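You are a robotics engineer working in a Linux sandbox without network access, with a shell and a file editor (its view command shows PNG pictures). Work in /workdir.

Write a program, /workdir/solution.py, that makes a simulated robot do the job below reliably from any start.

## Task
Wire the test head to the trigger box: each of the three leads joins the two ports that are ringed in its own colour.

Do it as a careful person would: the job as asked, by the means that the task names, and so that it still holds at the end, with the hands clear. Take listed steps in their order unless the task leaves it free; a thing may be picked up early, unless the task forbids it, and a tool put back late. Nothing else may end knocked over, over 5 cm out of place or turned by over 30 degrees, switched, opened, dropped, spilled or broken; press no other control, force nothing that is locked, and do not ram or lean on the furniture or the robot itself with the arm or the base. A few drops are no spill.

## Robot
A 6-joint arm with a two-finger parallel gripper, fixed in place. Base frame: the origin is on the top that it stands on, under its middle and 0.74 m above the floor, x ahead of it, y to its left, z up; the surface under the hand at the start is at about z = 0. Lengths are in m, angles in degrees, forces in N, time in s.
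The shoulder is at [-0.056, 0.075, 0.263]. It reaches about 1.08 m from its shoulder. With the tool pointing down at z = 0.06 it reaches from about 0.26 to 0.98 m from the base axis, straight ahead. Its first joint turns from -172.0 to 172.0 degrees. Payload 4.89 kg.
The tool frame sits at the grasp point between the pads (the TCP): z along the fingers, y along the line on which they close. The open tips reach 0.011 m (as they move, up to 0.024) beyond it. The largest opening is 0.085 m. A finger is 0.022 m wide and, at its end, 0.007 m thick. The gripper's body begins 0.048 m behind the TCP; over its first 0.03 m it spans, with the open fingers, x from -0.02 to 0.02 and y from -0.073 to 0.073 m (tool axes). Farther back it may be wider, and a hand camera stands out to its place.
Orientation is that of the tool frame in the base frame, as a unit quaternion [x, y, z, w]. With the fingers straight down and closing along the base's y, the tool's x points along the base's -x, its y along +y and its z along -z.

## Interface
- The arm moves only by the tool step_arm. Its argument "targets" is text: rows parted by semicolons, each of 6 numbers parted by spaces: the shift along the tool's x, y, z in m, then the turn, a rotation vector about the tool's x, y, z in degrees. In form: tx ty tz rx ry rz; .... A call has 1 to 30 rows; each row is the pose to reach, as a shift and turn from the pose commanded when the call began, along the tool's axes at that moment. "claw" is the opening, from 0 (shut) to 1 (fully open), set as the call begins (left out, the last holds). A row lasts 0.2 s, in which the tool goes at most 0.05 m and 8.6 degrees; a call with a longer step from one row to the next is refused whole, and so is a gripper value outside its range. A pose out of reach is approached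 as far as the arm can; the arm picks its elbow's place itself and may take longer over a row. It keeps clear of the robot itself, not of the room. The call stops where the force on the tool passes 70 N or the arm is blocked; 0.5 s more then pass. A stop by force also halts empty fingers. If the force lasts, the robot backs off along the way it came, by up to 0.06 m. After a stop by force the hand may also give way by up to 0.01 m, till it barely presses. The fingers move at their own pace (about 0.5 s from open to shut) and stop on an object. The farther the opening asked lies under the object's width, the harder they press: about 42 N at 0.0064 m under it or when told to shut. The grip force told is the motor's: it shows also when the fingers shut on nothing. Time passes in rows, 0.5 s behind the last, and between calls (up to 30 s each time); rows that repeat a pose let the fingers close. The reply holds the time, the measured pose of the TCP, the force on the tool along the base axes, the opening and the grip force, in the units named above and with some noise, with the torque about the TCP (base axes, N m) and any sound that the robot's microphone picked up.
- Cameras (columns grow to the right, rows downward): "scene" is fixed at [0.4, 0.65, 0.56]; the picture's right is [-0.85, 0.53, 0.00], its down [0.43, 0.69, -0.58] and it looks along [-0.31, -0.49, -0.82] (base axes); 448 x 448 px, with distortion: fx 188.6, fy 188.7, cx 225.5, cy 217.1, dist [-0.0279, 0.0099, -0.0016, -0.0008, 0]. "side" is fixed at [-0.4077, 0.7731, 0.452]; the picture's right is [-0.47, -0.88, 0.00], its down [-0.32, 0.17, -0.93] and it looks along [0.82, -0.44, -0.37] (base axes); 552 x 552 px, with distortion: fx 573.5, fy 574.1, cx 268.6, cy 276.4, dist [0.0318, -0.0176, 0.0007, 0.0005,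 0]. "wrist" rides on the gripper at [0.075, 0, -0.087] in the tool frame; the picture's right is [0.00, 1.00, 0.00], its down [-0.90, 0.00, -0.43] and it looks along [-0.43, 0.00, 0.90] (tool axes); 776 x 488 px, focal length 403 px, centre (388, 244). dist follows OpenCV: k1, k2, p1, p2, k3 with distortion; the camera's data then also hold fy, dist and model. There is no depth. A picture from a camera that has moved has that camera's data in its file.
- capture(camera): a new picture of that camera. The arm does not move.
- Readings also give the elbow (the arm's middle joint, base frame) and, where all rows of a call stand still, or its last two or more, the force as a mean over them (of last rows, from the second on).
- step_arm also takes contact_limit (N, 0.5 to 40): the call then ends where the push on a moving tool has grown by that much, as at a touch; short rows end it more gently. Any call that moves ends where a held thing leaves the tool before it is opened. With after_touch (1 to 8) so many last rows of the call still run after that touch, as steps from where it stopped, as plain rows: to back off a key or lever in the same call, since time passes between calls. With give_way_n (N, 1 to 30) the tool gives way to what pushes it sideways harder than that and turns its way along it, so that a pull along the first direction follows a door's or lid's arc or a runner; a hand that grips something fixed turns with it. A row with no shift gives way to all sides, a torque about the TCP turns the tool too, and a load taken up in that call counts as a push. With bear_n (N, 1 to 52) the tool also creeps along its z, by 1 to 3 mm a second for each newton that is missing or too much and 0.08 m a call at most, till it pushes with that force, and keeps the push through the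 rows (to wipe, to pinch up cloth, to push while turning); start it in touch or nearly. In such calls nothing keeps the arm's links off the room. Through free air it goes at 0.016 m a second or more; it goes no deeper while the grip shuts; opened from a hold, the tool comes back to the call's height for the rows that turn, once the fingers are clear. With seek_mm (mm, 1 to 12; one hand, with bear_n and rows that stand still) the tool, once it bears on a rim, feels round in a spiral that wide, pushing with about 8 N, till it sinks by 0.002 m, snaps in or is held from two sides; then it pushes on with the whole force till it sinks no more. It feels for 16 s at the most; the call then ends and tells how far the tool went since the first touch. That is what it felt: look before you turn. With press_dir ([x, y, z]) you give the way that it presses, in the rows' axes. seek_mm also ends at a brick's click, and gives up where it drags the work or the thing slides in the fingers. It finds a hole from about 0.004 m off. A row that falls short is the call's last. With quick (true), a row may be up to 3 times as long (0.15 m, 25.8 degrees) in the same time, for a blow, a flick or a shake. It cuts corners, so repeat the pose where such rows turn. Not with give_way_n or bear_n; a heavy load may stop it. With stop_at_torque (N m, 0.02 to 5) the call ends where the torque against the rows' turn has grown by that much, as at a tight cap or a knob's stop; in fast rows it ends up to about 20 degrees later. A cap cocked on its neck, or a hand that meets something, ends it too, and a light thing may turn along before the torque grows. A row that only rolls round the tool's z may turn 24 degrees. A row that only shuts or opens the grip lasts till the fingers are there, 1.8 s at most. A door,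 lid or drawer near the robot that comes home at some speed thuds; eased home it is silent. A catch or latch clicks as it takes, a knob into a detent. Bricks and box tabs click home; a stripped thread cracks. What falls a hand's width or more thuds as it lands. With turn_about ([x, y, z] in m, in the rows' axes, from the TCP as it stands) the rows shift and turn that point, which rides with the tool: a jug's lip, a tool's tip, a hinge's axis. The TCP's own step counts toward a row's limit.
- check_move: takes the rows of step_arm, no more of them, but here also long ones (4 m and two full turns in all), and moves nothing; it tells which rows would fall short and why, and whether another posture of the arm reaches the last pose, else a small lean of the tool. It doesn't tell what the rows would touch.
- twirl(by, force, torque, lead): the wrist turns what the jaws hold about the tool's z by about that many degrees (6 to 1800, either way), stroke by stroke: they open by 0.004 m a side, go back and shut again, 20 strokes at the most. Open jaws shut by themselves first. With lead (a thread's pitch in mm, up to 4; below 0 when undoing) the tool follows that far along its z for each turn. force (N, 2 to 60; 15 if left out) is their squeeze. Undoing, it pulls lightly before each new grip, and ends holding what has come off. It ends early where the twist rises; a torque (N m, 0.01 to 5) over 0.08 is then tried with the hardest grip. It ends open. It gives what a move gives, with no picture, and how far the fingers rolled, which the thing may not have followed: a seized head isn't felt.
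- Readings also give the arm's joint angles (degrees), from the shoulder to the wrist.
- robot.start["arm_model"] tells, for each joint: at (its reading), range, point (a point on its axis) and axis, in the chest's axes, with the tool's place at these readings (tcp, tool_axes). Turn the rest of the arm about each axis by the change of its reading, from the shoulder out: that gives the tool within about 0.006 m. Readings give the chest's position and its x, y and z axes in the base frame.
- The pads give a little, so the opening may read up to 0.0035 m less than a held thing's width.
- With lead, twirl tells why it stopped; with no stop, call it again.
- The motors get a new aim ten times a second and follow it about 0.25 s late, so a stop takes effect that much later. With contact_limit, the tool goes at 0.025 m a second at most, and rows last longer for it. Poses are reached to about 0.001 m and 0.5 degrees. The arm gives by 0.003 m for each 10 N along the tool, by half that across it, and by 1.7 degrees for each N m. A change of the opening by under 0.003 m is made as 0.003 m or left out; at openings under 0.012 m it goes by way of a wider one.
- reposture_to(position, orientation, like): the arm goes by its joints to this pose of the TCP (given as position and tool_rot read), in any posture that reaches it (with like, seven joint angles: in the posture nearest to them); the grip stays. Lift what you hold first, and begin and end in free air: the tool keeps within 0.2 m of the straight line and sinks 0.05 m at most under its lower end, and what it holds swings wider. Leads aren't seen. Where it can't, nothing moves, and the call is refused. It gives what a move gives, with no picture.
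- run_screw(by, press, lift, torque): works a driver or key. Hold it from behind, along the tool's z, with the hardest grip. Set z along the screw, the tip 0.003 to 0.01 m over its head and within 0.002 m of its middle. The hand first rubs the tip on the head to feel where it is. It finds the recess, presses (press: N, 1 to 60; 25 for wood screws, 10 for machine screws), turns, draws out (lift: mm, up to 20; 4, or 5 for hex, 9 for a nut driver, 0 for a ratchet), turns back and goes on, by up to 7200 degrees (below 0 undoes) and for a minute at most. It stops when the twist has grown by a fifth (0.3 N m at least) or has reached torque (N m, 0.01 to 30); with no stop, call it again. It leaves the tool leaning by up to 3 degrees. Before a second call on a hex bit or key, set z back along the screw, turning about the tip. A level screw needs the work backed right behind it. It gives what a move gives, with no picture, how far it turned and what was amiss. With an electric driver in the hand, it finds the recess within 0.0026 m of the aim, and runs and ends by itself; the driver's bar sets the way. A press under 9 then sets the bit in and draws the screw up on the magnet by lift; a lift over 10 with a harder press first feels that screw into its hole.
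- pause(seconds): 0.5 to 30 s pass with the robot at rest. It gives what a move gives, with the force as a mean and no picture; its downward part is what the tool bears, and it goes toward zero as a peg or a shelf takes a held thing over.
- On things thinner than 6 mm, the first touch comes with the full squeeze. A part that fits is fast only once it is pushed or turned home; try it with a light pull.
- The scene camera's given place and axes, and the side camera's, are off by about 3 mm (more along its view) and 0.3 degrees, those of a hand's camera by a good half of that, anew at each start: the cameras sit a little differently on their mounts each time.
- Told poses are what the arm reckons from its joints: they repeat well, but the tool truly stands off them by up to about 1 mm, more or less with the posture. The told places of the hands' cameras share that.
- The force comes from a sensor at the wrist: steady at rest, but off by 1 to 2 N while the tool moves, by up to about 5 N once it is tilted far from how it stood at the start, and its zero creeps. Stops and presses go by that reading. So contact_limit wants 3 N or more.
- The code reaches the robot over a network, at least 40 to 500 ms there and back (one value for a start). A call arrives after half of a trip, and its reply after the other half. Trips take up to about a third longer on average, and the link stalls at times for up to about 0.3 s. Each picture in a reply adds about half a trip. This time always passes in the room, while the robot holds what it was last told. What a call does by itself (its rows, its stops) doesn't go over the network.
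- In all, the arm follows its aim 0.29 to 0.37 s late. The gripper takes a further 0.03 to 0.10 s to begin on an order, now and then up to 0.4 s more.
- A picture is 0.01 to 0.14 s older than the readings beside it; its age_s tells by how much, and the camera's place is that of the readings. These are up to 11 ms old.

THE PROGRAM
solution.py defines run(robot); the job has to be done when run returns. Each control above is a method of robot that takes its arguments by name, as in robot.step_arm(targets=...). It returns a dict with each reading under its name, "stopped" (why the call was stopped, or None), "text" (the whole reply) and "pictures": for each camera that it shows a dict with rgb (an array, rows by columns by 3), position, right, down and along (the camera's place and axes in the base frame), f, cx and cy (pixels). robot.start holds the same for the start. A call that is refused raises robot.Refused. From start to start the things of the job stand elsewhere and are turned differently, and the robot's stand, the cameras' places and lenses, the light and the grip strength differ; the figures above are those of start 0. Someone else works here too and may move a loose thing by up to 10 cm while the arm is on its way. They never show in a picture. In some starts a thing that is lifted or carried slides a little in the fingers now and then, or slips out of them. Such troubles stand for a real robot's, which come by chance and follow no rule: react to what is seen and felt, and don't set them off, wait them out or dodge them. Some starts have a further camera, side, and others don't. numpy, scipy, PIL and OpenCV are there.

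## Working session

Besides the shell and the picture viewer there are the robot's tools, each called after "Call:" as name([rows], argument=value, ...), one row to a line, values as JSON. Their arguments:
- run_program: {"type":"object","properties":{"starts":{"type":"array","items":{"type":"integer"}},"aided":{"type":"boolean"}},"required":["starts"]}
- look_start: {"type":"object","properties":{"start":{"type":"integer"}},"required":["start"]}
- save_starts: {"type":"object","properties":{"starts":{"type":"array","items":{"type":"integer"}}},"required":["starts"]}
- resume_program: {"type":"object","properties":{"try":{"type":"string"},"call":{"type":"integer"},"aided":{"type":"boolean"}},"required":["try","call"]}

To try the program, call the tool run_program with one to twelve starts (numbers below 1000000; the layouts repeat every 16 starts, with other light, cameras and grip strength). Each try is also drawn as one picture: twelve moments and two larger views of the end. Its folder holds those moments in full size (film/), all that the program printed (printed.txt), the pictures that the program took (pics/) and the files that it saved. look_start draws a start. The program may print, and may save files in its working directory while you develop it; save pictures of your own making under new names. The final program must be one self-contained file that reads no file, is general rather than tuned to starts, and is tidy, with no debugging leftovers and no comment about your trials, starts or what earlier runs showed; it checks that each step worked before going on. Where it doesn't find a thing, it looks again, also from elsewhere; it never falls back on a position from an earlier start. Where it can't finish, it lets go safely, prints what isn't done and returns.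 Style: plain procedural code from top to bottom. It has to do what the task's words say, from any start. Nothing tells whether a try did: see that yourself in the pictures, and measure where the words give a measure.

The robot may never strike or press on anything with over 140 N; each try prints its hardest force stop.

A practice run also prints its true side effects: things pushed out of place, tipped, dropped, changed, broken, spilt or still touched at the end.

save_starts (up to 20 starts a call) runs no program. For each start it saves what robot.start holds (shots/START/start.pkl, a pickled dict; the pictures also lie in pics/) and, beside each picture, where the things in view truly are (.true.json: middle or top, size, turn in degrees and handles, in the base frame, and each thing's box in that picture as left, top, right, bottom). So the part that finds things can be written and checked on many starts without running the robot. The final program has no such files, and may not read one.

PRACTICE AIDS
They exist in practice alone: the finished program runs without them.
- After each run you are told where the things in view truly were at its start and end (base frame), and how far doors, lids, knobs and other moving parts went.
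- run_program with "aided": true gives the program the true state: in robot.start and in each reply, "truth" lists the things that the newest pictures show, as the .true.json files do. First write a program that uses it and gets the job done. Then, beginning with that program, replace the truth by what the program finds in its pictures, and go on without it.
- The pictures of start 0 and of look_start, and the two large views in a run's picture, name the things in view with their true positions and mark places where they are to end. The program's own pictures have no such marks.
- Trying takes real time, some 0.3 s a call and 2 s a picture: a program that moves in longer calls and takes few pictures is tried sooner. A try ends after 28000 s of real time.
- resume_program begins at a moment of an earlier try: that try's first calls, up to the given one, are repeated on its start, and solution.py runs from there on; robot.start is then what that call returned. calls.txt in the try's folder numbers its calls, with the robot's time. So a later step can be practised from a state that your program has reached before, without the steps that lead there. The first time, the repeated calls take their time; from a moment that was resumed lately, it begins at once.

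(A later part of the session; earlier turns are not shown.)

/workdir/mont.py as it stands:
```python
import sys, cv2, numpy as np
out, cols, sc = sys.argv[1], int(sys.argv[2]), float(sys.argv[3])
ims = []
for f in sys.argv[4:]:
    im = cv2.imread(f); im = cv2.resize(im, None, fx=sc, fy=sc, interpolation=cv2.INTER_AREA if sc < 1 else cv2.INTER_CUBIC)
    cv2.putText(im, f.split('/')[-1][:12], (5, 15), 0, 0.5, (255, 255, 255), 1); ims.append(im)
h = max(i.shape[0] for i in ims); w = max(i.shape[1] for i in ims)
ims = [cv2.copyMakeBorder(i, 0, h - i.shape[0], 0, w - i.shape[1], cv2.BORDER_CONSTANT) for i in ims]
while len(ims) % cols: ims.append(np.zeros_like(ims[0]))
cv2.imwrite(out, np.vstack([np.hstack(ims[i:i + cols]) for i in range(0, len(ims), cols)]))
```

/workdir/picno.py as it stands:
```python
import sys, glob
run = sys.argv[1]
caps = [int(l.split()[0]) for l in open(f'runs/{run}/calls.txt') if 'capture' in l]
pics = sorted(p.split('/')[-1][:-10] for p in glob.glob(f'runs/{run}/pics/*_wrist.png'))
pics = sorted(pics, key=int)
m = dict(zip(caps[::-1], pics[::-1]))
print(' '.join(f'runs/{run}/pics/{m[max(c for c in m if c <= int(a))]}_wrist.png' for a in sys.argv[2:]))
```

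```bash
cd /workdir && cat solution.py | sed -n 760,1178p
```

```text
                     for x in (-1, 0, 1) for y in np.linspace(-1, 1, 15)])


HAND_SHAPE = hand_shape()


def clearance(position, axes, ports):
    """How far the hand at this pose stays off the housings and the plugs that stand in them."""
    points = position + HAND_SHAPE @ axes.T
    gaps = []
    for port in ports:
        ahead, aside, above = before(port, points)
        gaps.append(np.maximum(ahead, above - CASE_ABOVE_PORT))
        if port.filled:
            gaps.append(np.maximum(ahead - BODY_LENGTH - CONE_LENGTH,
                                   np.hypot(aside, above) - BODY_WIDTH / 2))
    return np.min(gaps)


def grasp_pose(plug, grip, tip_height):
    """The pose with the pads on both sides of the plug, their lowest corner at that height on it."""
    axes = hand_axes(plug.yaw, grip.lean)
    pads = plug.middle - grip.setback * direction(plug.yaw) + 0.002 * UP
    lift = PAD_HALF_WIDTH * np.sin(np.radians(abs(grip.lean)))
    tips = plug.middle[2] - BODY_HEIGHT / 2 + tip_height + lift
    return pads + axes[:, 2] * ((tips - pads[2]) / axes[2, 2] - TIP_REACH), axes


def drawn_back(position, axes, height):
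    """That pose, moved along the fingers to that height."""
    return position + axes[:, 2] * (height - position[2]) / axes[2, 2], axes


def seat_of(port):
    return port.middle - SEAT * direction(port.facing)


def pose_before(port, grip, distance, tilt=0.0):
    """The pose that holds the plug that far before its seat in the port, nose up by the tilt."""
    axes = hand_axes(port.facing, grip.lean + tilt)
    return seat_of(port) - distance * direction(port.facing) - axes @ grip.offset, axes


def plan_grip(arm, plug, setback, port, ports):
    """A grip that leaves the hand room at the plug and reaches the port; None if there is none.

    Grips come first with which the arm could still tilt the plug at the port.
    lean: of the hand against the plug; offset: the plug's middle in the tool's axes.
    """
    grips = []
    for lean in (0, 10, 20, 30, -10, -20, -30):
        grip = SimpleNamespace(colour=plug.colour, lean=lean, setback=setback, depth=DEEP_GRIP)
        position, axes = grasp_pose(plug, grip, grip.depth)
        grip.offset = (plug.middle - position) @ axes
        grip.room = min(clearance(position, axes, ports), 0.006)
        grips.append(grip)
    for spare_tilt, grip in itertools.product((-10, 0), sorted(grips, key=lambda g: -g.room)):
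        grasp = grasp_pose(plug, grip, grip.depth)
        presses = [pose_before(port, grip, -0.015, tilt) for tilt in (0, spare_tilt)]
        if grip.room > -0.003 and can_reach(arm, drawn_back(*grasp, TRAVEL_HEIGHT), grasp, *presses):
            return grip
    return None


def find_again(view, plug):
    """The plug as this view shows it, at or near where it was; None if it isn't there."""
    fitted = fit_plug(view, plug, (0.005, 0.005, 0.0001, 10, 0.2))
    if plug_match(view, fitted) > 0.75:
        return fitted
    near = spot_plugs(view, plug.middle, plug.yaw, (-0.04, 0.04), (-0.04, 0.04), [plug.colour])
    return near[0] if near else fitted if plug_match(view, fitted) > 0.6 else None


def clutter_round(view, plug, setback):
    """A 1 mm grid about the pads' place on a plug: along, across, and where other things lie.

    Gives also how many of these lie where the open fingers would come down.
    """
    grid = patch_of(plug.middle + 0.005 * UP, plug.yaw, (-0.055, 0.07), (-0.07, 0.07), 0.001)
    along, across, _ = np.moveaxis((grid - plug.middle) @ level_axes(plug.yaw), 2, 0)
    itself = (abs(across) < 0.0115) & (along < 0.032)
    clutter = sample(view, view.others[plug.colour], grid) > 0.4
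    clutter |= (sample(view, view.cover[plug.colour], grid) > 0.4) & ~itself
    along = along + setback
    under_fingers = (abs(along) < 0.015) & (abs(across) < WORK_OPENING / 2 + 0.011)
    return along, across, clutter, clutter[under_fingers].sum()


def way_in(view, plug, grip, ports):
    """None if no cord lies where the fingers go. Else the shift to the nearest free spot."""
    along, across, clutter, in_the_way = clutter_round(view, plug, grip.setback)
    if not in_the_way:
        return None
    taken = cv2.dilate(clutter.astype(np.uint8), np.ones((23, 29)))
    cost = np.hypot(1.5 * along, across) + 0.5 * np.maximum(-along, 0) + taken
    hover, axes = grasp_pose(plug, grip, SWEEP)
    room = min(clearance(hover, axes, ports), 0.004)
    for cell in np.argsort(cost, axis=None)[:6000:10]:
        shift = level_axes(plug.yaw) @ [along.flat[cell], across.flat[cell], 0]
        if clearance(hover + shift, axes, ports) > room - 0.001:
            return shift
    return np.zeros(3)


def come_down_to(arm, position, axes, opening=WORK_OPENING):
    """Bring the hand to a pose along its fingers, the last part slowly."""
    return (travel(arm, *drawn_back(position, axes, TRAVEL_HEIGHT), claw=opening / FULL_OPENING)
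            and move(arm, *drawn_back(position, axes, position[2] + 0.025), speed=0.1)
            and feel_way_to(arm, position))


def hover_over(arm, view, plug, grip, height, ports):
    """Bring the open fingers that high over the plug, and settle how deep they are to take it.

    If a cord is in the way they come down shut beside it, move over the plug and open,
    which pushes the cord aside.
    """
    hover, axes = grasp_pose(plug, grip, height)
    shift = way_in(view, plug, grip, ports)
    grip.depth = DEEP_GRIP if shift is None else SHALLOW_GRIP
    if shift is None:
        come_down_to(arm, hover, axes)
    elif come_down_to(arm, hover + shift, axes, opening=0.0):
        if np.linalg.norm(shift) > 0.002:
            feel_way_to(arm, hover)
        set_opening(arm, WORK_OPENING)
    return np.linalg.norm(arm.position - hover) < 0.006


def lift_fingers(arm, plug, grip):
    move(arm, np.r_[arm.aim[:2], grasp_pose(plug, grip, HOVER)[0][2]], speed=0.05)


def lower_fingers(arm, plug, grip, shift=0.0):
    """Go down beside the plug, or that far ahead of it. If the fingers land on something, they
    are lifted again, and this gives False.
    """
    position, axes = grasp_pose(plug, grip, grip.depth)
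    position = position + shift * direction(plug.yaw)
    if np.linalg.norm((position - arm.aim)[:2]) > 0.003:
        feel_way_to(arm, np.r_[position[:2], arm.aim[2]], axes)
    feel_way_to(arm, position, axes)
    if arm.position[2] < grasp_pose(plug, grip, SHALLOW_GRIP + 0.002)[0][2]:
        return True
    lift_fingers(arm, plug, grip)
    return False


def push_neighbour_off(arm, plug, grip, ports):
    """Go down ahead of the plug or behind it and slide along it, to part it from its neighbour."""
    grip.depth = SHALLOW_GRIP
    position, axes = grasp_pose(plug, grip, grip.depth)
    for shift in (0.025, 0.046, -0.02, -0.04):
        if (clearance(position + shift * direction(plug.yaw), axes, ports) > 0.002
                and lower_fingers(arm, plug, grip, shift)):
            return feel_way_to(arm, position)
    return False


def get_beside(arm, plug, grip, ports):
    """From just over the plug, get the pads on both sides of it. Gives the plug as last seen."""
    for landings in range(3):
        seen = find_again(look(arm), plug) or plug
        if np.linalg.norm(seen.middle - plug.middle) > 0.015 or abs(wrap(seen.yaw - plug.yaw)) > 20:
            break
        plug = seen
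        if lower_fingers(arm, plug, grip):
            return plug
        if landings == 1 and not push_neighbour_off(arm, plug, grip, ports):
            break
    return None


def take(arm, plug, port, ports):
    """Shut the fingers on a plug that lies on the bench. Gives the grip, or None."""
    view = look_at(arm, plug.middle, plug.yaw, height=0.21, slant=10, opening=WORK_OPENING)
    plug = find_again(view, plug)
    grip = plug and plan_grip(arm, plug, BY_BODY, port, ports)
    if not (grip and hover_over(arm, view, plug, grip, SWEEP if port.misses else HOVER, ports)):
        return None
    plug = get_beside(arm, plug, grip, ports)
    if not plug:
        return None
    set_opening(arm, 0.0)
    grip.offset = (plug.middle - arm.position) @ arm.axes * [1, 0, 1]
    return grip


def tow(arm, plug, port, ports):
    """Draw a plug that the fingers can't get at away from the ports, by a free piece of its cord."""
    view = look_at(arm, plug.middle, plug.yaw, height=0.21, slant=30)
    pieces = trace_cord(view, find_again(view, plug) or plug, 0.12)[2:]
    for piece in sorted(pieces, key=lambda piece: clutter_round(view, piece, 0.0)[3]):
        grip = plan_grip(arm, piece, 0.0, port, ports)
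        if grip and grip.room > 0.005:
            come_down_to(arm, *grasp_pose(piece, grip, DEEP_GRIP))
            set_opening(arm, 0.0)
            goal = arm.aim - TOW_LENGTH * direction(port.facing)
            if ease_to(arm, arm.aim + 0.02 * UP):
                ease_to(arm, goal + 0.02 * UP)
            feel_way_to(arm, np.r_[arm.aim[:2], goal[2] + 0.003])
            let_go(arm)
            return


def holds_plug(arm):
    return BODY_WIDTH - 0.004 < arm.reply['opening'] < BODY_WIDTH + 0.002


def held_plug(arm, grip):
    """The plug where it should be in the fingers."""
    nose = arm.axes @ hand_axes(0, grip.lean)[0]
    return make_plug(grip.colour, arm.position + arm.axes @ grip.offset,
                     yaw_of(nose), np.degrees(np.arcsin(nose[2])))


def check_grip(arm, grip, port):
    """Look at the held plug and note any slide in the fingers. False if it must be taken anew."""
    if not holds_plug(arm):
        return False
    view, expected = look(arm), held_plug(arm, grip)
    hide_ring(view, port)
    seen = fit_plug(view, expected, (0.006, 0.001, 0.003, 0.5, 6))
    slide, tilt = seen.middle - expected.middle, seen.pitch - expected.pitch
    if plug_match(view, seen) < 0.75 or np.linalg.norm(slide) > 0.008 or abs(tilt) > 15:
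        return False
    # Distance from the camera and tilt are seen less well: only what exceeds the doubt counts.
    sight = unit(expected.middle - view.eye)
    grip.offset = grip.offset + (slide - sight * np.clip(slide @ sight, -0.002, 0.002)) @ arm.axes
    grip.lean -= tilt - np.clip(tilt, -2, 2)
    return True


# ---------------------------------------------------------------- plugging in

def carry(arm, grip, port, ports, place):
    """Bring the held plug to a place, nose toward its port, over any plugs that stand between.

    It is first drawn off the bench and away from the ports.
    """
    middle = held_plug(arm, grip).middle
    (ahead, _), ends, _ = before(port, np.array([middle, place]))
    lanes = [before(port, other.middle)[1] for other in ports if other.filled]
    crossing = any(ends.min() - 0.025 < lane < ends.max() + 0.025 for lane in lanes)
    clear = arm.aim - max(0.065 - ahead, 0) * direction(port.facing) + max(0.018 - middle[2], 0) * UP
    axes = hand_axes(port.facing, grip.lean)
    goal = place - axes @ grip.offset
    over = goal + (port.middle[2] + 0.03 * crossing - place[2]) * UP
    return (ease_to(arm, clear) and ease_to(arm, np.r_[clear[:2], over[2]]) and ease_to(arm, over, axes)
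            and (over[2] - goal[2] < 0.001 or ease_to(arm, goal)))


def short_of_seat(arm, grip, port):
    """How far the held plug has still to go, if it hasn't slid in the fingers."""
    return before(port, held_plug(arm, grip).middle)[0] - SEAT


def has_room(port, grip, tilt=0.0):
    """Whether the hand, tilted by that much, stays off the housing with the plug in its seat."""
    return clearance(*pose_before(port, grip, 0.0, tilt), [port]) > -0.004


def enter_port(arm, grip, port):
    """Put the held plug's nose into the port, feeling for it if it meets the rim.

    False if it stays outside, or if the hand ends so far off line that the plug must be askew.
    """
    move(arm, *pose_before(port, grip, -0.003), speed=0.012, contact_limit=TOUCH_FORCE)
    if LOOSE_GAP < short_of_seat(arm, grip, port) < NOSE_LENGTH + 0.006:
        way = [float(value) for value in direction(port.facing) @ arm.aim_axes]
        send(arm, [np.zeros(6)] * 2, bear_n=SEEK_FORCE, seek_mm=SEEK_RADIUS * 1000, press_dir=way)
    off_line = np.hypot(*before(port, held_plug(arm, grip).middle)[1:])
    return holds_plug(arm) and short_of_seat(arm, grip, port) < LOOSE_GAP and off_line < SEEK_RADIUS


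def nudge(arm, position, axes):
    """Command a pose close by, which the arm needn't reach if it bears on something."""
    row = row_to(arm, position, axes)
    run_rows(arm, [row / 2, row, row])


def press_home(arm, grip, port):
    """Press on the held plug, harder step by step; tilt it if it jams. True once it snaps in."""
    ahead = direction(port.facing)
    nose = held_plug(arm, grip).middle + (BODY_LENGTH + NOSE_LENGTH) / 2 * ahead

    def is_over():
        return 'snap' in arm.heard or short_of_seat(arm, grip, port) < -0.006

    for tilt in PRESS_TILTS:
        farthest, axes = pose_before(port, grip, -0.013, tilt)
        if is_over() or not (has_room(port, grip, tilt) and can_reach(arm, (farthest, axes))):
            continue
        nudge(arm, nose + axes @ arm.axes.T @ (arm.position - nose), axes)
        for step in PRESS_STEPS:
            nudge(arm, arm.aim + step * ahead, axes)
            if is_over() or np.linalg.norm(arm.reply['wrist_force']) > PRESS_FORCE:
                break
        strain = (arm.aim - arm.position) @ ahead
        nudge(arm, arm.aim - strain * ahead, axes)
    return 'snap' in arm.heard


def gap_at(view, port):
    """How far the plug in a port stands short of its seat; None if the port has no plug."""
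    hide_ring(view, port)
    guess = make_plug(port.colour, seat_of(port) - 0.002 * direction(port.facing), port.facing)
    seen = fit_plug(view, guess, (0.008, 0.001, 0.0002, 2, 0.5))
    gap = before(port, seen.middle)[0] - SEAT
    return gap if plug_match(view, seen) > 0.7 and gap < LOOSE_GAP else None


def free_spot(port, ports, others):
    """A place on the bench near the port, away from other plugs and the cords of those plugged in."""
    spots = patch_of(on_bench(port.middle), port.facing, (-0.15, -0.075), (-0.06, 0.061), 0.01)
    spots = spots.reshape(-1, 3)
    room = [np.full(len(spots), 0.05)]
    room += [np.linalg.norm(spots - other.middle, axis=1) - 0.015 for other in others]
    room += [abs(before(other, spots)[1]) for other in ports if other.filled]
    return spots[np.argmax(np.min(room, axis=0) - 0.1 * np.linalg.norm(spots - port.middle, axis=1))]


def lay_down(arm, grip, port, ports, spot):
    """Put the held plug on the bench: on that spot, or else as near to it as its lead allows."""
    carry(arm, grip, port, ports, spot + 0.015 * UP)
    feel_way_to(arm, arm.aim - (held_plug(arm, grip).middle[2] - spot[2] - 0.001) * UP)


def plug_in(arm, plug, port, ports, spot):
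    """One try at bringing a plug from the bench home in its port. False if it couldn't be taken.

    A plug that is held badly, or that doesn't go in, is laid on the spot for the next try.
    """
    grip = take(arm, plug, port, ports)
    taken, in_port = bool(grip) and holds_plug(arm), False
    standoff = seat_of(port) - STANDOFF * direction(port.facing)
    if (taken and has_room(port, grip) and carry(arm, grip, port, ports, standoff)
            and check_grip(arm, grip, port) and has_room(port, grip) and enter_port(arm, grip, port)):
        port.filled = press_home(arm, grip, port)
        in_port = port.filled or gap_at(look(arm), port) is not None
    if taken and not in_port and arm.reply['opening'] > CORD_RADIUS:
        lay_down(arm, grip, port, ports, spot)
    let_go(arm)
    if in_port and not port.filled:
        check_unit(arm, ports, port.side)
    return taken


def push_from_behind(arm, port, gap, ports):
    """Take a plug that stands loose in its port by the cone, and press on its shoulders."""
    plug = make_plug(port.colour, seat_of(port) - gap * direction(port.facing), port.facing)
    grip = plan_grip(arm, plug, BY_CONE, port, ports)
    if grip and come_down_to(arm, *grasp_pose(plug, grip, grip.depth)):
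        set_opening(arm, 0.0)
        arm.heard = ''
        port.filled = press_home(arm, grip, port)
        let_go(arm)


def check_unit(arm, ports, side):
    """Look down on one unit, push home the plugs that stand loose, and note which are home."""
    row = [port for port in ports if port.side == side]
    middle = np.mean([seat_of(port) for port in row], axis=0)
    for pushes_left in (2, 1, 0):
        view = look_at(arm, middle, row[0].facing, height=0.17, slant=15)
        loose = []
        for port in row:
            gap = gap_at(view, port)
            port.filled = gap is not None and gap < (HEARD_HOME_GAP if port.filled else SEEN_HOME_GAP)
            if gap is not None and not port.filled:
                loose.append((port, gap))
        if not loose or not pushes_left:
            return
        for port, gap in loose:
            push_from_behind(arm, port, gap, ports)


def wire_up(arm, ports):
    """Plug in until a look at the ports shows all six plugs home, or no try is left."""
    just_checked = False
    while True:
        plugs = survey(arm, ports)
        pairs = pair_up(plugs, ports)
        as_expected = len(plugs) == sum(not port.filled for port in ports) and 'pop' not in arm.heard
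        if pairs and (as_expected or just_checked):
            plug, port = choose(pairs)
            port.tries += 1
            arm.heard = ''
            if port.misses == 2:
                tow(arm, plug, port, ports)
                port.misses = 0
            else:
                spot = free_spot(port, ports, [other for other in plugs if other is not plug])
                port.misses = 0 if plug_in(arm, plug, port, ports, spot) else port.misses + 1
            just_checked = False
        elif just_checked:
            return
        else:
            check_unit(arm, ports, 0)
            check_unit(arm, ports, 1)
            just_checked = True


def run(robot):
    arm = start_arm(robot)
    ports = None
    try:
        ports = find_ports(arm)
        if ports:
            wire_up(arm, ports)
    except robot.Refused as refusal:
        print(f'Stopped, since a move was refused: {refusal}')
        let_go(arm)
    rise(arm, 0.2)
    if not ports:
        print('Not done: the six ports were not found, and no lead is plugged in.')
    for port in ports or []:
        if not port.filled:
            print(f'Not done: the {port.colour} lead is not home in the {UNITS[port.side]}.')
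```

```bash
cd /workdir && for s in 311 312; do echo "== $s"; awk '{printf "%s:%s(%s) ", $1, substr($4,1,4), $2} END{print ""}' runs/034_start$s/calls.txt; done; ls runs/034_start313 runs/034_start313/film; python mont.py v/b313.png 3 0.8 $(python picno.py 034_start313 110 113 123 135 138 144)
```

```text
== 311
1:chec(1.0) 2:step(2.5) 3:capt(2.6) 4:step(5.5) 5:capt(5.7) 6:step(7.3) 7:capt(7.5) 8:step(9.3) 9:capt(9.5) 10:step(11.5) 11:capt(11.7) 12:step(13.3) 13:capt(13.5) 14:step(15.2) 15:capt(15.4) 16:step(18.0) 17:capt(18.1) 18:step(20.6) 19:capt(20.8) 20:step(23.4) 21:capt(23.6) 22:step(26.3) 23:capt(26.4) 24:step(27.9) 25:chec(28.1) 26:step(30.3) 27:capt(30.5) 28:chec(31.6) 29:step(34.1) 30:capt(34.2) 31:chec(34.6) 32:chec(34.8) 33:step(36.2) 34:step(37.9) 35:step(39.9) 36:capt(40.1) 37:step(42.4) 38:step(43.8) 39:step(45.5) 40:step(47.9) 41:step(53.2) 42:capt(53.3) 43:step(57.4) 44:step(74.9) 45:step(77.7) 46:step(79.2) 47:step(83.0) 48:step(85.3) 49:step(87.0) 50:step(88.5) 51:step(90.5) 52:chec(90.7) 53:step(93.2) 54:capt(93.3) 55:chec(94.5) 56:step(96.9) 57:capt(97.1) 58:chec(97.5) 59:chec(97.7) 60:step(99.1) 61:step(100.8) 62:step(102.8) 63:capt(103.0) 64:step(105.2) 65:step(106.7) 66:step(108.4) 67:step(110.8) 68:step(114.9) 69:capt(115.0) 70:step(119.5) 71:chec(119.7) 72:step(121.1) 73:step(122.6) 74:step(124.0) 75:step(125.5) 76:step(127.0) 77:step(129.2) 78:step(131.1) 79:chec(131.3) 80:step(134.1) 81:capt(134.3) 82:chec(135.1) 83:step(137.6) 84:capt(137.7) 85:chec(138.1) 86:chec(138.3) 87:step(139.7) 88:step(141.4) 89:step(143.4) 90:capt(143.6) 91:step(145.9) 92:step(147.4) 93:step(149.0) 94:step(151.5) 95:step(155.3) 96:capt(155.5) 97:step(159.8) 98:chec(160.0) 99:step(161.4) 100:step(162.9) 101:step(164.3) 102:step(165.8) 103:step(167.2) 104:step(169.1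) 105:step(171.0) 106:chec(171.1) 107:step(173.6) 108:capt(173.8) 109:chec(174.4) 110:step(176.1) 111:capt(176.2) 112:chec(176.7) 113:step(179.8) 114:capt(179.9) 115:chec(180.3) 116:chec(180.5) 117:step(182.0) 118:step(183.6) 119:step(185.7) 120:step(187.2) 121:capt(187.3) 122:step(189.4) 123:step(190.8) 124:step(192.5) 125:step(196.1) 126:step(201.2) 127:step(203.5) 128:capt(203.6) 129:step(208.0) 130:chec(208.2) 131:step(209.6) 132:step(211.1) 133:step(212.5) 134:step(214.0) 135:step(215.8) 136:step(217.5) 137:chec(217.7) 138:step(220.3) 139:capt(220.5) 140:chec(221.2) 141:step(223.5) 142:capt(223.7) 143:chec(224.0) 144:chec(224.2) 145:step(225.7) 146:step(227.3) 147:step(229.6) 148:step(230.8) 149:step(232.2) 150:capt(232.4) 151:step(234.5) 152:step(235.9) 153:step(237.6) 154:step(240.0) 155:step(245.9) 156:capt(246.0) 157:step(250.4) 158:chec(250.6) 159:step(252.1) 160:step(253.5) 161:step(255.0) 162:step(256.4) 163:step(257.9) 164:step(259.5) 165:chec(259.7) 166:step(262.3) 167:capt(262.5) 168:chec(263.0) 169:step(265.8) 170:capt(266.0) 171:chec(266.4) 172:chec(266.5) 173:step(268.6) 174:step(270.4) 175:step(272.7) 176:capt(272.9) 177:step(274.9) 178:step(277.0) 179:step(278.4) 180:step(280.7) 181:step(284.4) 182:step(289.4) 183:step(291.9) 184:capt(292.0) 185:step(296.2) 186:chec(296.4) 187:step(297.8) 188:step(299.3) 189:step(300.7) 190:step(302.2) 191:step(303.6) 192:step(305.1) 193:step(306.9) 194:chec(307.1) 195:step(309.3) 196:capt(309.5) 197:chec(309.9) 198:step(312.6) 199:capt(312.7) 200:chec(313.1) 201:chec(313.3) 202:step(314.7) 203:step(316.4) 204:step(318.4) 205:capt(318.6) 206:step(320.9) 207:step(322.3) 208:step(323.9) 209:step(326.4) 210:step(328.8) 211:capt(329.0) 212:step(333.4) 213:chec(333.6) 214:step(335.0) 215:step(336.5) 216:step(337.9) 217:step(339.4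) 218:step(340.9) 219:step(342.7) 220:chec(342.9) 221:step(345.5) 222:capt(345.7) 223:chec(346.3) 224:step(348.8) 225:capt(348.9) 226:step(351.1) 
== 312
1:chec(1.1) 2:step(4.7) 3:capt(4.7) 4:step(7.3) 5:capt(7.3) 6:step(9.0) 7:capt(9.1) 8:step(10.8) 9:capt(10.9) 10:step(12.6) 11:capt(12.7) 12:step(14.1) 13:capt(14.2) 14:step(15.8) 15:capt(15.8) 16:step(18.3) 17:capt(18.4) 18:step(20.7) 19:capt(20.7) 20:step(23.3) 21:capt(23.4) 22:step(25.9) 23:capt(25.9) 24:step(27.3) 25:chec(27.4) 26:step(29.5) 27:capt(29.6) 28:chec(30.5) 29:step(32.9) 30:capt(33.0) 31:chec(33.2) 32:chec(33.3) 33:step(34.6) 34:step(36.1) 35:step(38.1) 36:capt(38.2) 37:step(40.3) 38:step(41.6) 39:step(43.2) 40:step(45.5) 41:step(47.9) 42:capt(48.0) 43:step(52.0) 44:chec(52.1) 45:step(53.5) 46:step(54.8) 47:step(56.1) 48:step(57.5) 49:step(58.8) 50:step(60.6) 51:step(62.4) 52:chec(62.4) 53:step(65.0) 54:capt(65.1) 55:chec(66.0) 56:step(68.6) 57:capt(68.7) 58:chec(68.9) 59:chec(69.0) 60:step(70.3) 61:step(71.9) 62:step(73.8) 63:capt(73.9) 64:step(76.0) 65:step(77.4) 66:step(79.3) 67:step(81.6) 68:step(84.2) 69:capt(84.3) 70:step(88.3) 71:chec(88.3) 72:step(89.7) 73:step(91.0) 74:step(92.4) 75:step(93.7) 76:step(95.0) 77:step(96.8) 78:step(98.6) 79:chec(98.7) 80:step(101.4) 81:capt(101.5) 82:chec(102.3) 83:step(104.8) 84:capt(104.9) 85:chec(105.2) 86:chec(105.2) 87:step(106.6) 88:step(108.2) 89:step(110.1) 90:step(111.5) 91:capt(111.5) 92:step(113.4) 93:step(114.8) 94:step(116.3) 95:step(119.9) 96:step(124.2) 97:step(126.4) 98:capt(126.5) 99:step(130.5) 100:chec(130.5) 101:step(131.9) 102:step(133.2) 103:step(134.6) 104:step(135.9) 105:step(137.2) 106:step(138.6) 107:step(140.4) 108:step(141.9) 109:chec(142.0) 110:step(144.3) 111:capt(144.4) 112:chec(145.0) 113:step(147.7) 114:capt(147.8) 115:chec(148.0) 116:chec(148.2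) 117:step(149.6) 118:step(151.1) 119:step(153.1) 120:capt(153.2) 121:step(155.3) 122:step(156.8) 123:step(158.8) 124:step(161.1) 125:step(163.2) 126:capt(163.3) 127:step(167.5) 128:chec(167.6) 129:step(168.9) 130:step(170.3) 131:step(171.6) 132:step(172.9) 133:step(174.7) 134:step(176.5) 135:chec(176.5) 136:step(179.1) 137:capt(179.2) 138:chec(179.6) 139:step(182.2) 140:capt(182.3) 141:chec(182.5) 142:chec(182.6) 143:step(183.9) 144:step(185.5) 145:step(187.4) 146:capt(187.5) 147:step(189.6) 148:step(191.0) 149:step(192.5) 150:step(194.9) 151:step(199.2) 152:capt(199.3) 153:step(203.1) 154:step(211.0) 155:chec(211.1) 156:step(212.4) 157:step(213.7) 158:step(215.1) 159:step(216.4) 160:step(218.2) 161:chec(218.2) 162:step(220.6) 163:capt(220.7) 164:chec(220.9) 165:step(223.4) 166:capt(223.5) 167:chec(223.7) 168:chec(223.8) 169:step(225.2) 170:step(226.7) 171:step(228.8) 172:step(230.4) 173:step(231.7) 174:capt(231.8) 175:step(233.7) 176:step(235.1) 177:step(236.6) 178:step(240.1) 179:step(245.7) 180:step(247.8) 181:capt(247.9) 182:step(252.1) 183:chec(252.2) 184:step(253.5) 185:step(254.8) 186:step(256.2) 187:step(257.6) 188:chec(257.6) 189:step(259.0) 190:step(260.3) 191:step(261.7) 192:step(263.0) 193:chec(263.1) 194:step(264.4) 195:step(265.8) 196:step(267.1) 197:step(268.5) 198:capt(268.6) 199:step(270.0) 200:step(271.6) 201:chec(271.7) 202:step(273.7) 203:capt(273.7) 204:chec(274.1) 205:step(276.6) 206:capt(276.7) 207:chec(276.9) 208:step(279.5) 209:capt(279.6) 210:chec(279.8) 211:chec(279.9) 212:step(281.2) 213:step(282.8) 214:step(284.7) 215:capt(284.8) 216:step(286.1) 217:step(288.0) 218:step(289.4) 219:step(291.9) 220:step(294.3) 221:step(295.8) 222:capt(295.9) 223:step(300.1) 224:chec(300.1) 225:step(301.5) 226:step(302.8) 227:step(304.2) 228:step(305.5) 229:step(306.9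) 230:step(308.6) 231:chec(308.7) 232:step(310.0) 233:capt(310.1) 234:chec(310.5) 235:step(312.8) 236:capt(312.9) 237:step(314.9) 
runs/034_start313:
calls.txt
film
film.png
pics
printed.txt
solution.py

runs/034_start313/film:
00_0s.png
01_17s.png
02_42s.png
03_61s.png
04_80s.png
05_97s.png
06_127s.png
07_151s.png
08_179s.png
09_212s.png
10_265s.png
11_303s.png
```

View /workdir/v/b313.png

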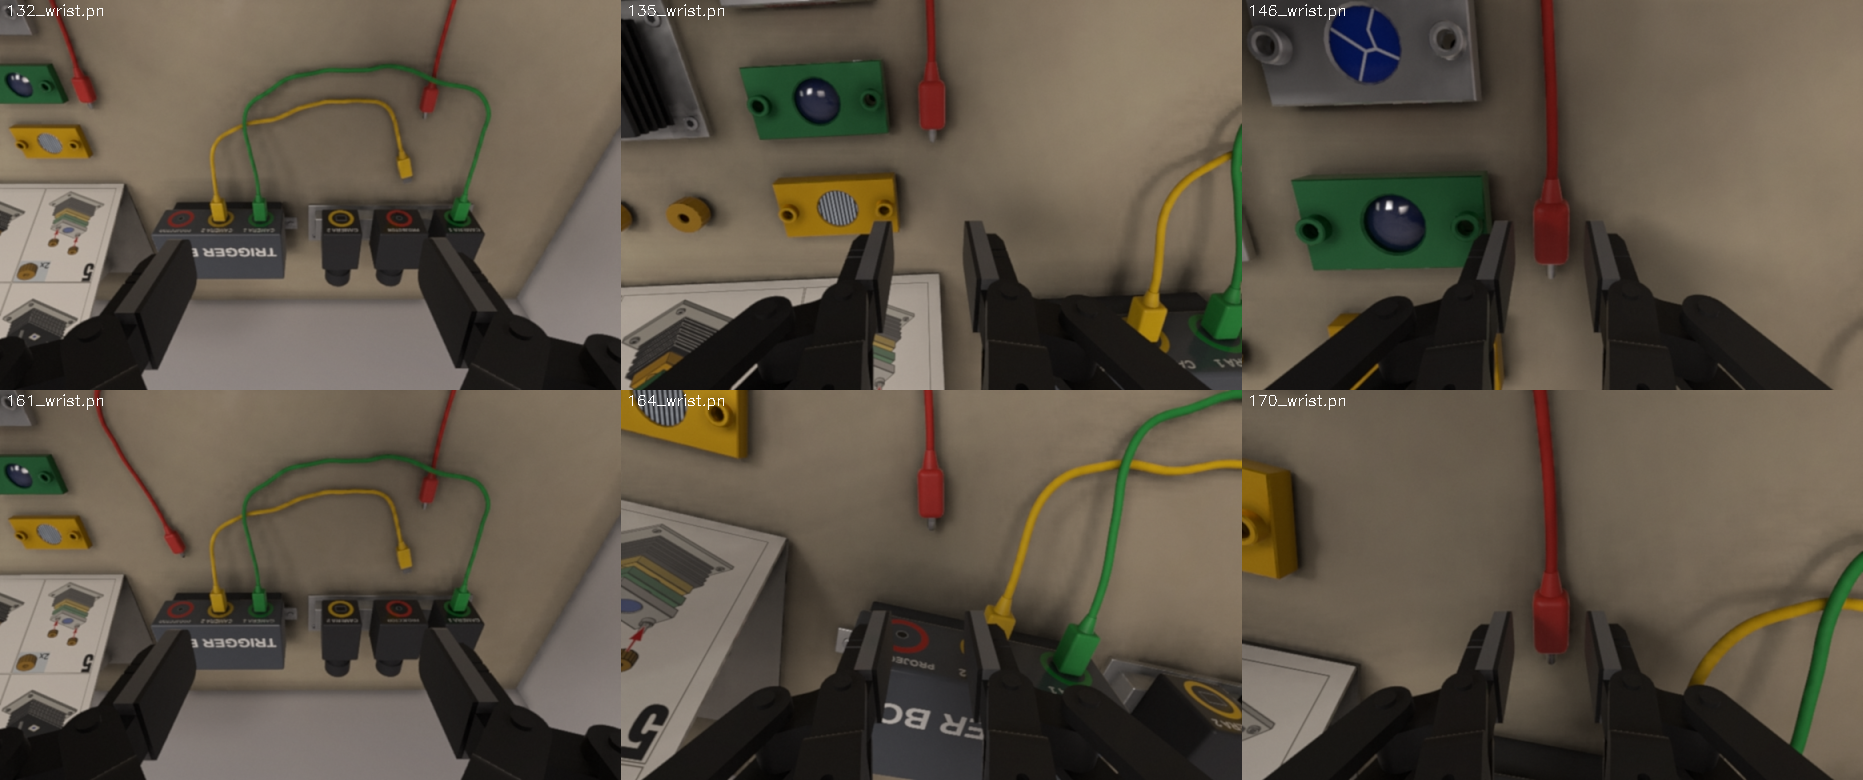

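```bash
cd /workdir && ls runs/034_start313/pics | grep png | tr '\n' ' ' | cut -c1-1500; echo; python mont.py v/b311.png 3 0.8 $(python picno.py 034_start311 36 42 54 57 63 69); python mont.py v/b312.png 3 0.8 $(python picno.py 034_start312 181 198 203 209 222 236)
```

```text
000_scene.png 000_side.png 000_wrist.png 003_wrist.png 006_wrist.png 008_wrist.png 010_wrist.png 013_wrist.png 015_wrist.png 017_wrist.png 020_wrist.png 022_wrist.png 024_wrist.png 027_wrist.png 031_wrist.png 035_wrist.png 042_wrist.png 050_wrist.png 065_wrist.png 068_wrist.png 075_wrist.png 083_wrist.png 098_wrist.png 101_wrist.png 108_wrist.png 118_wrist.png 132_wrist.png 135_wrist.png 146_wrist.png 161_wrist.png 164_wrist.png 170_wrist.png 177_wrist.png 190_wrist.png 193_wrist.png 199_wrist.png 206_wrist.png 221_wrist.png 224_wrist.png 232_wrist.png 239_wrist.png 259_wrist.png 262_wrist.png 
```

View /workdir/v/b311.png

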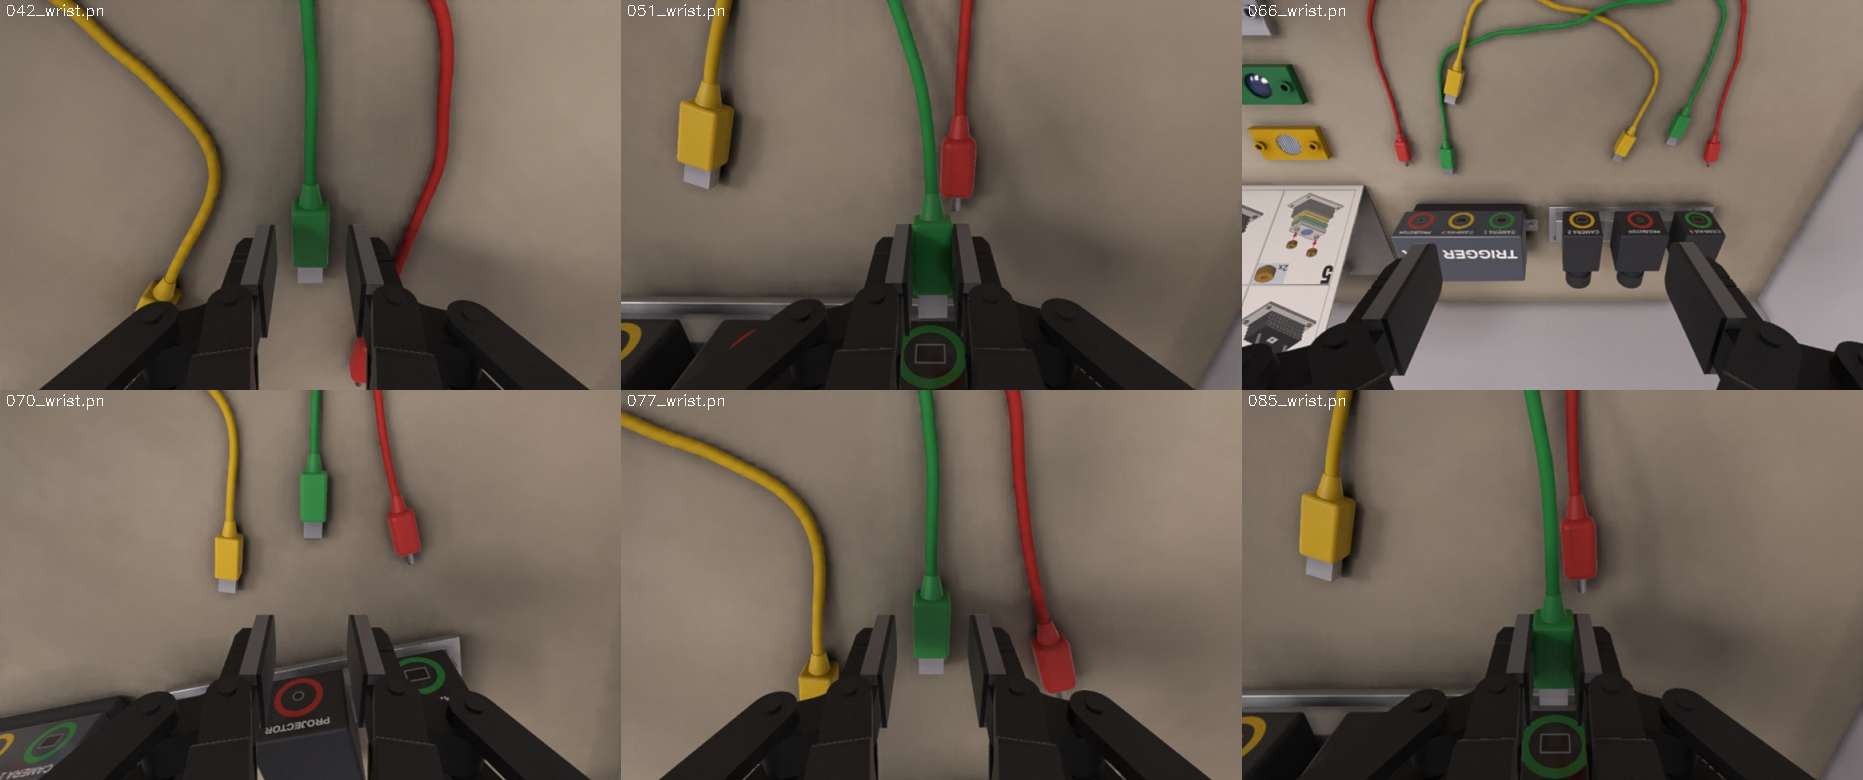

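View /workdir/v/b312.png

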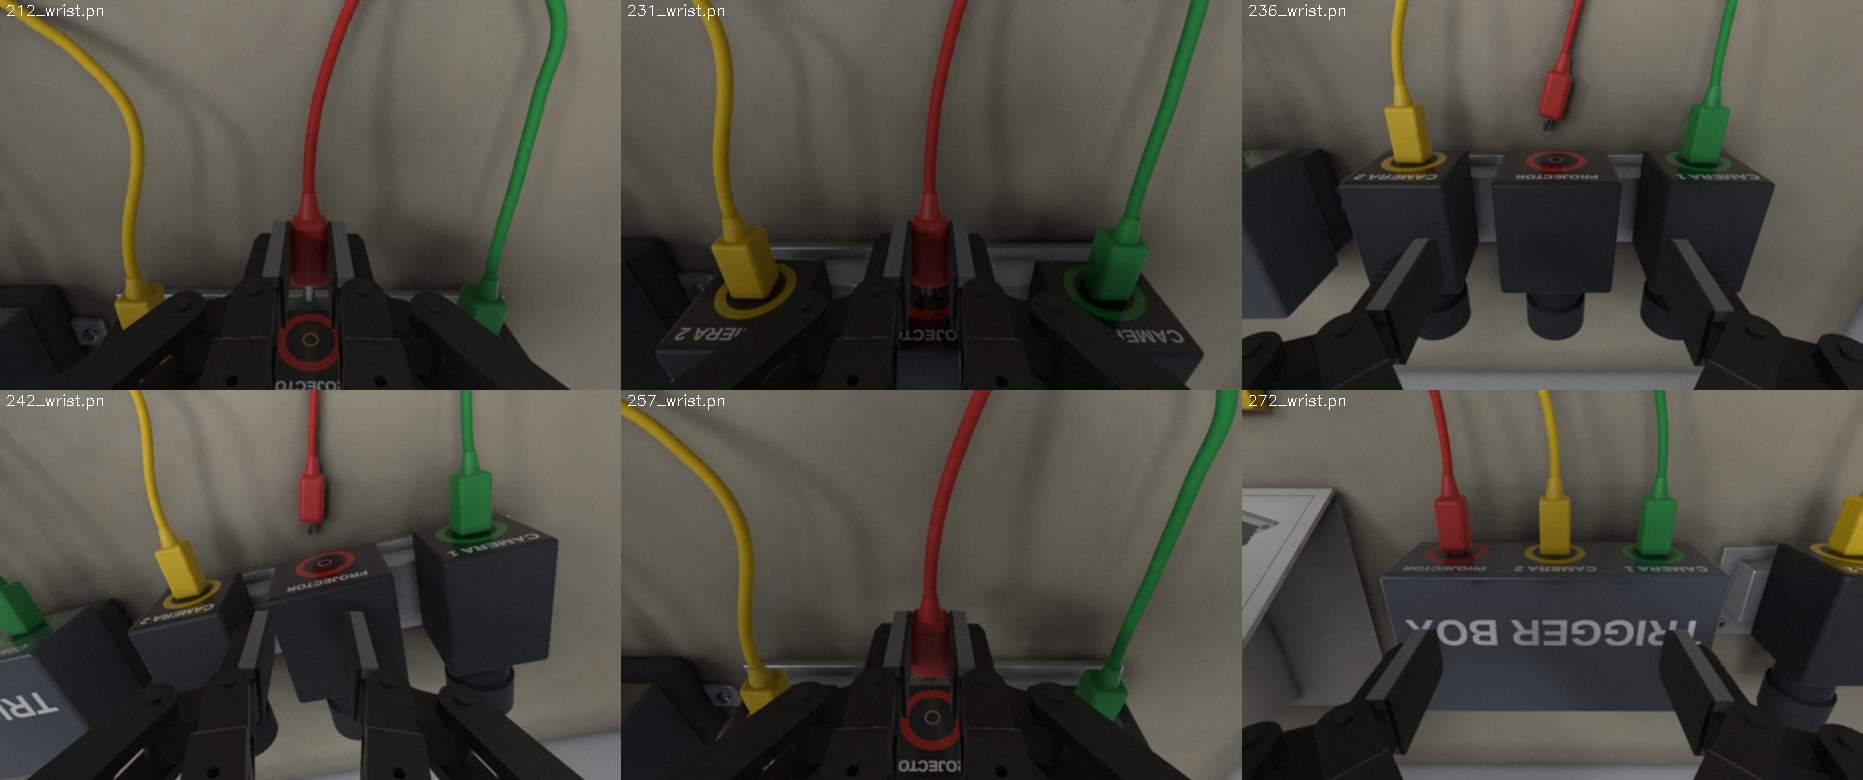

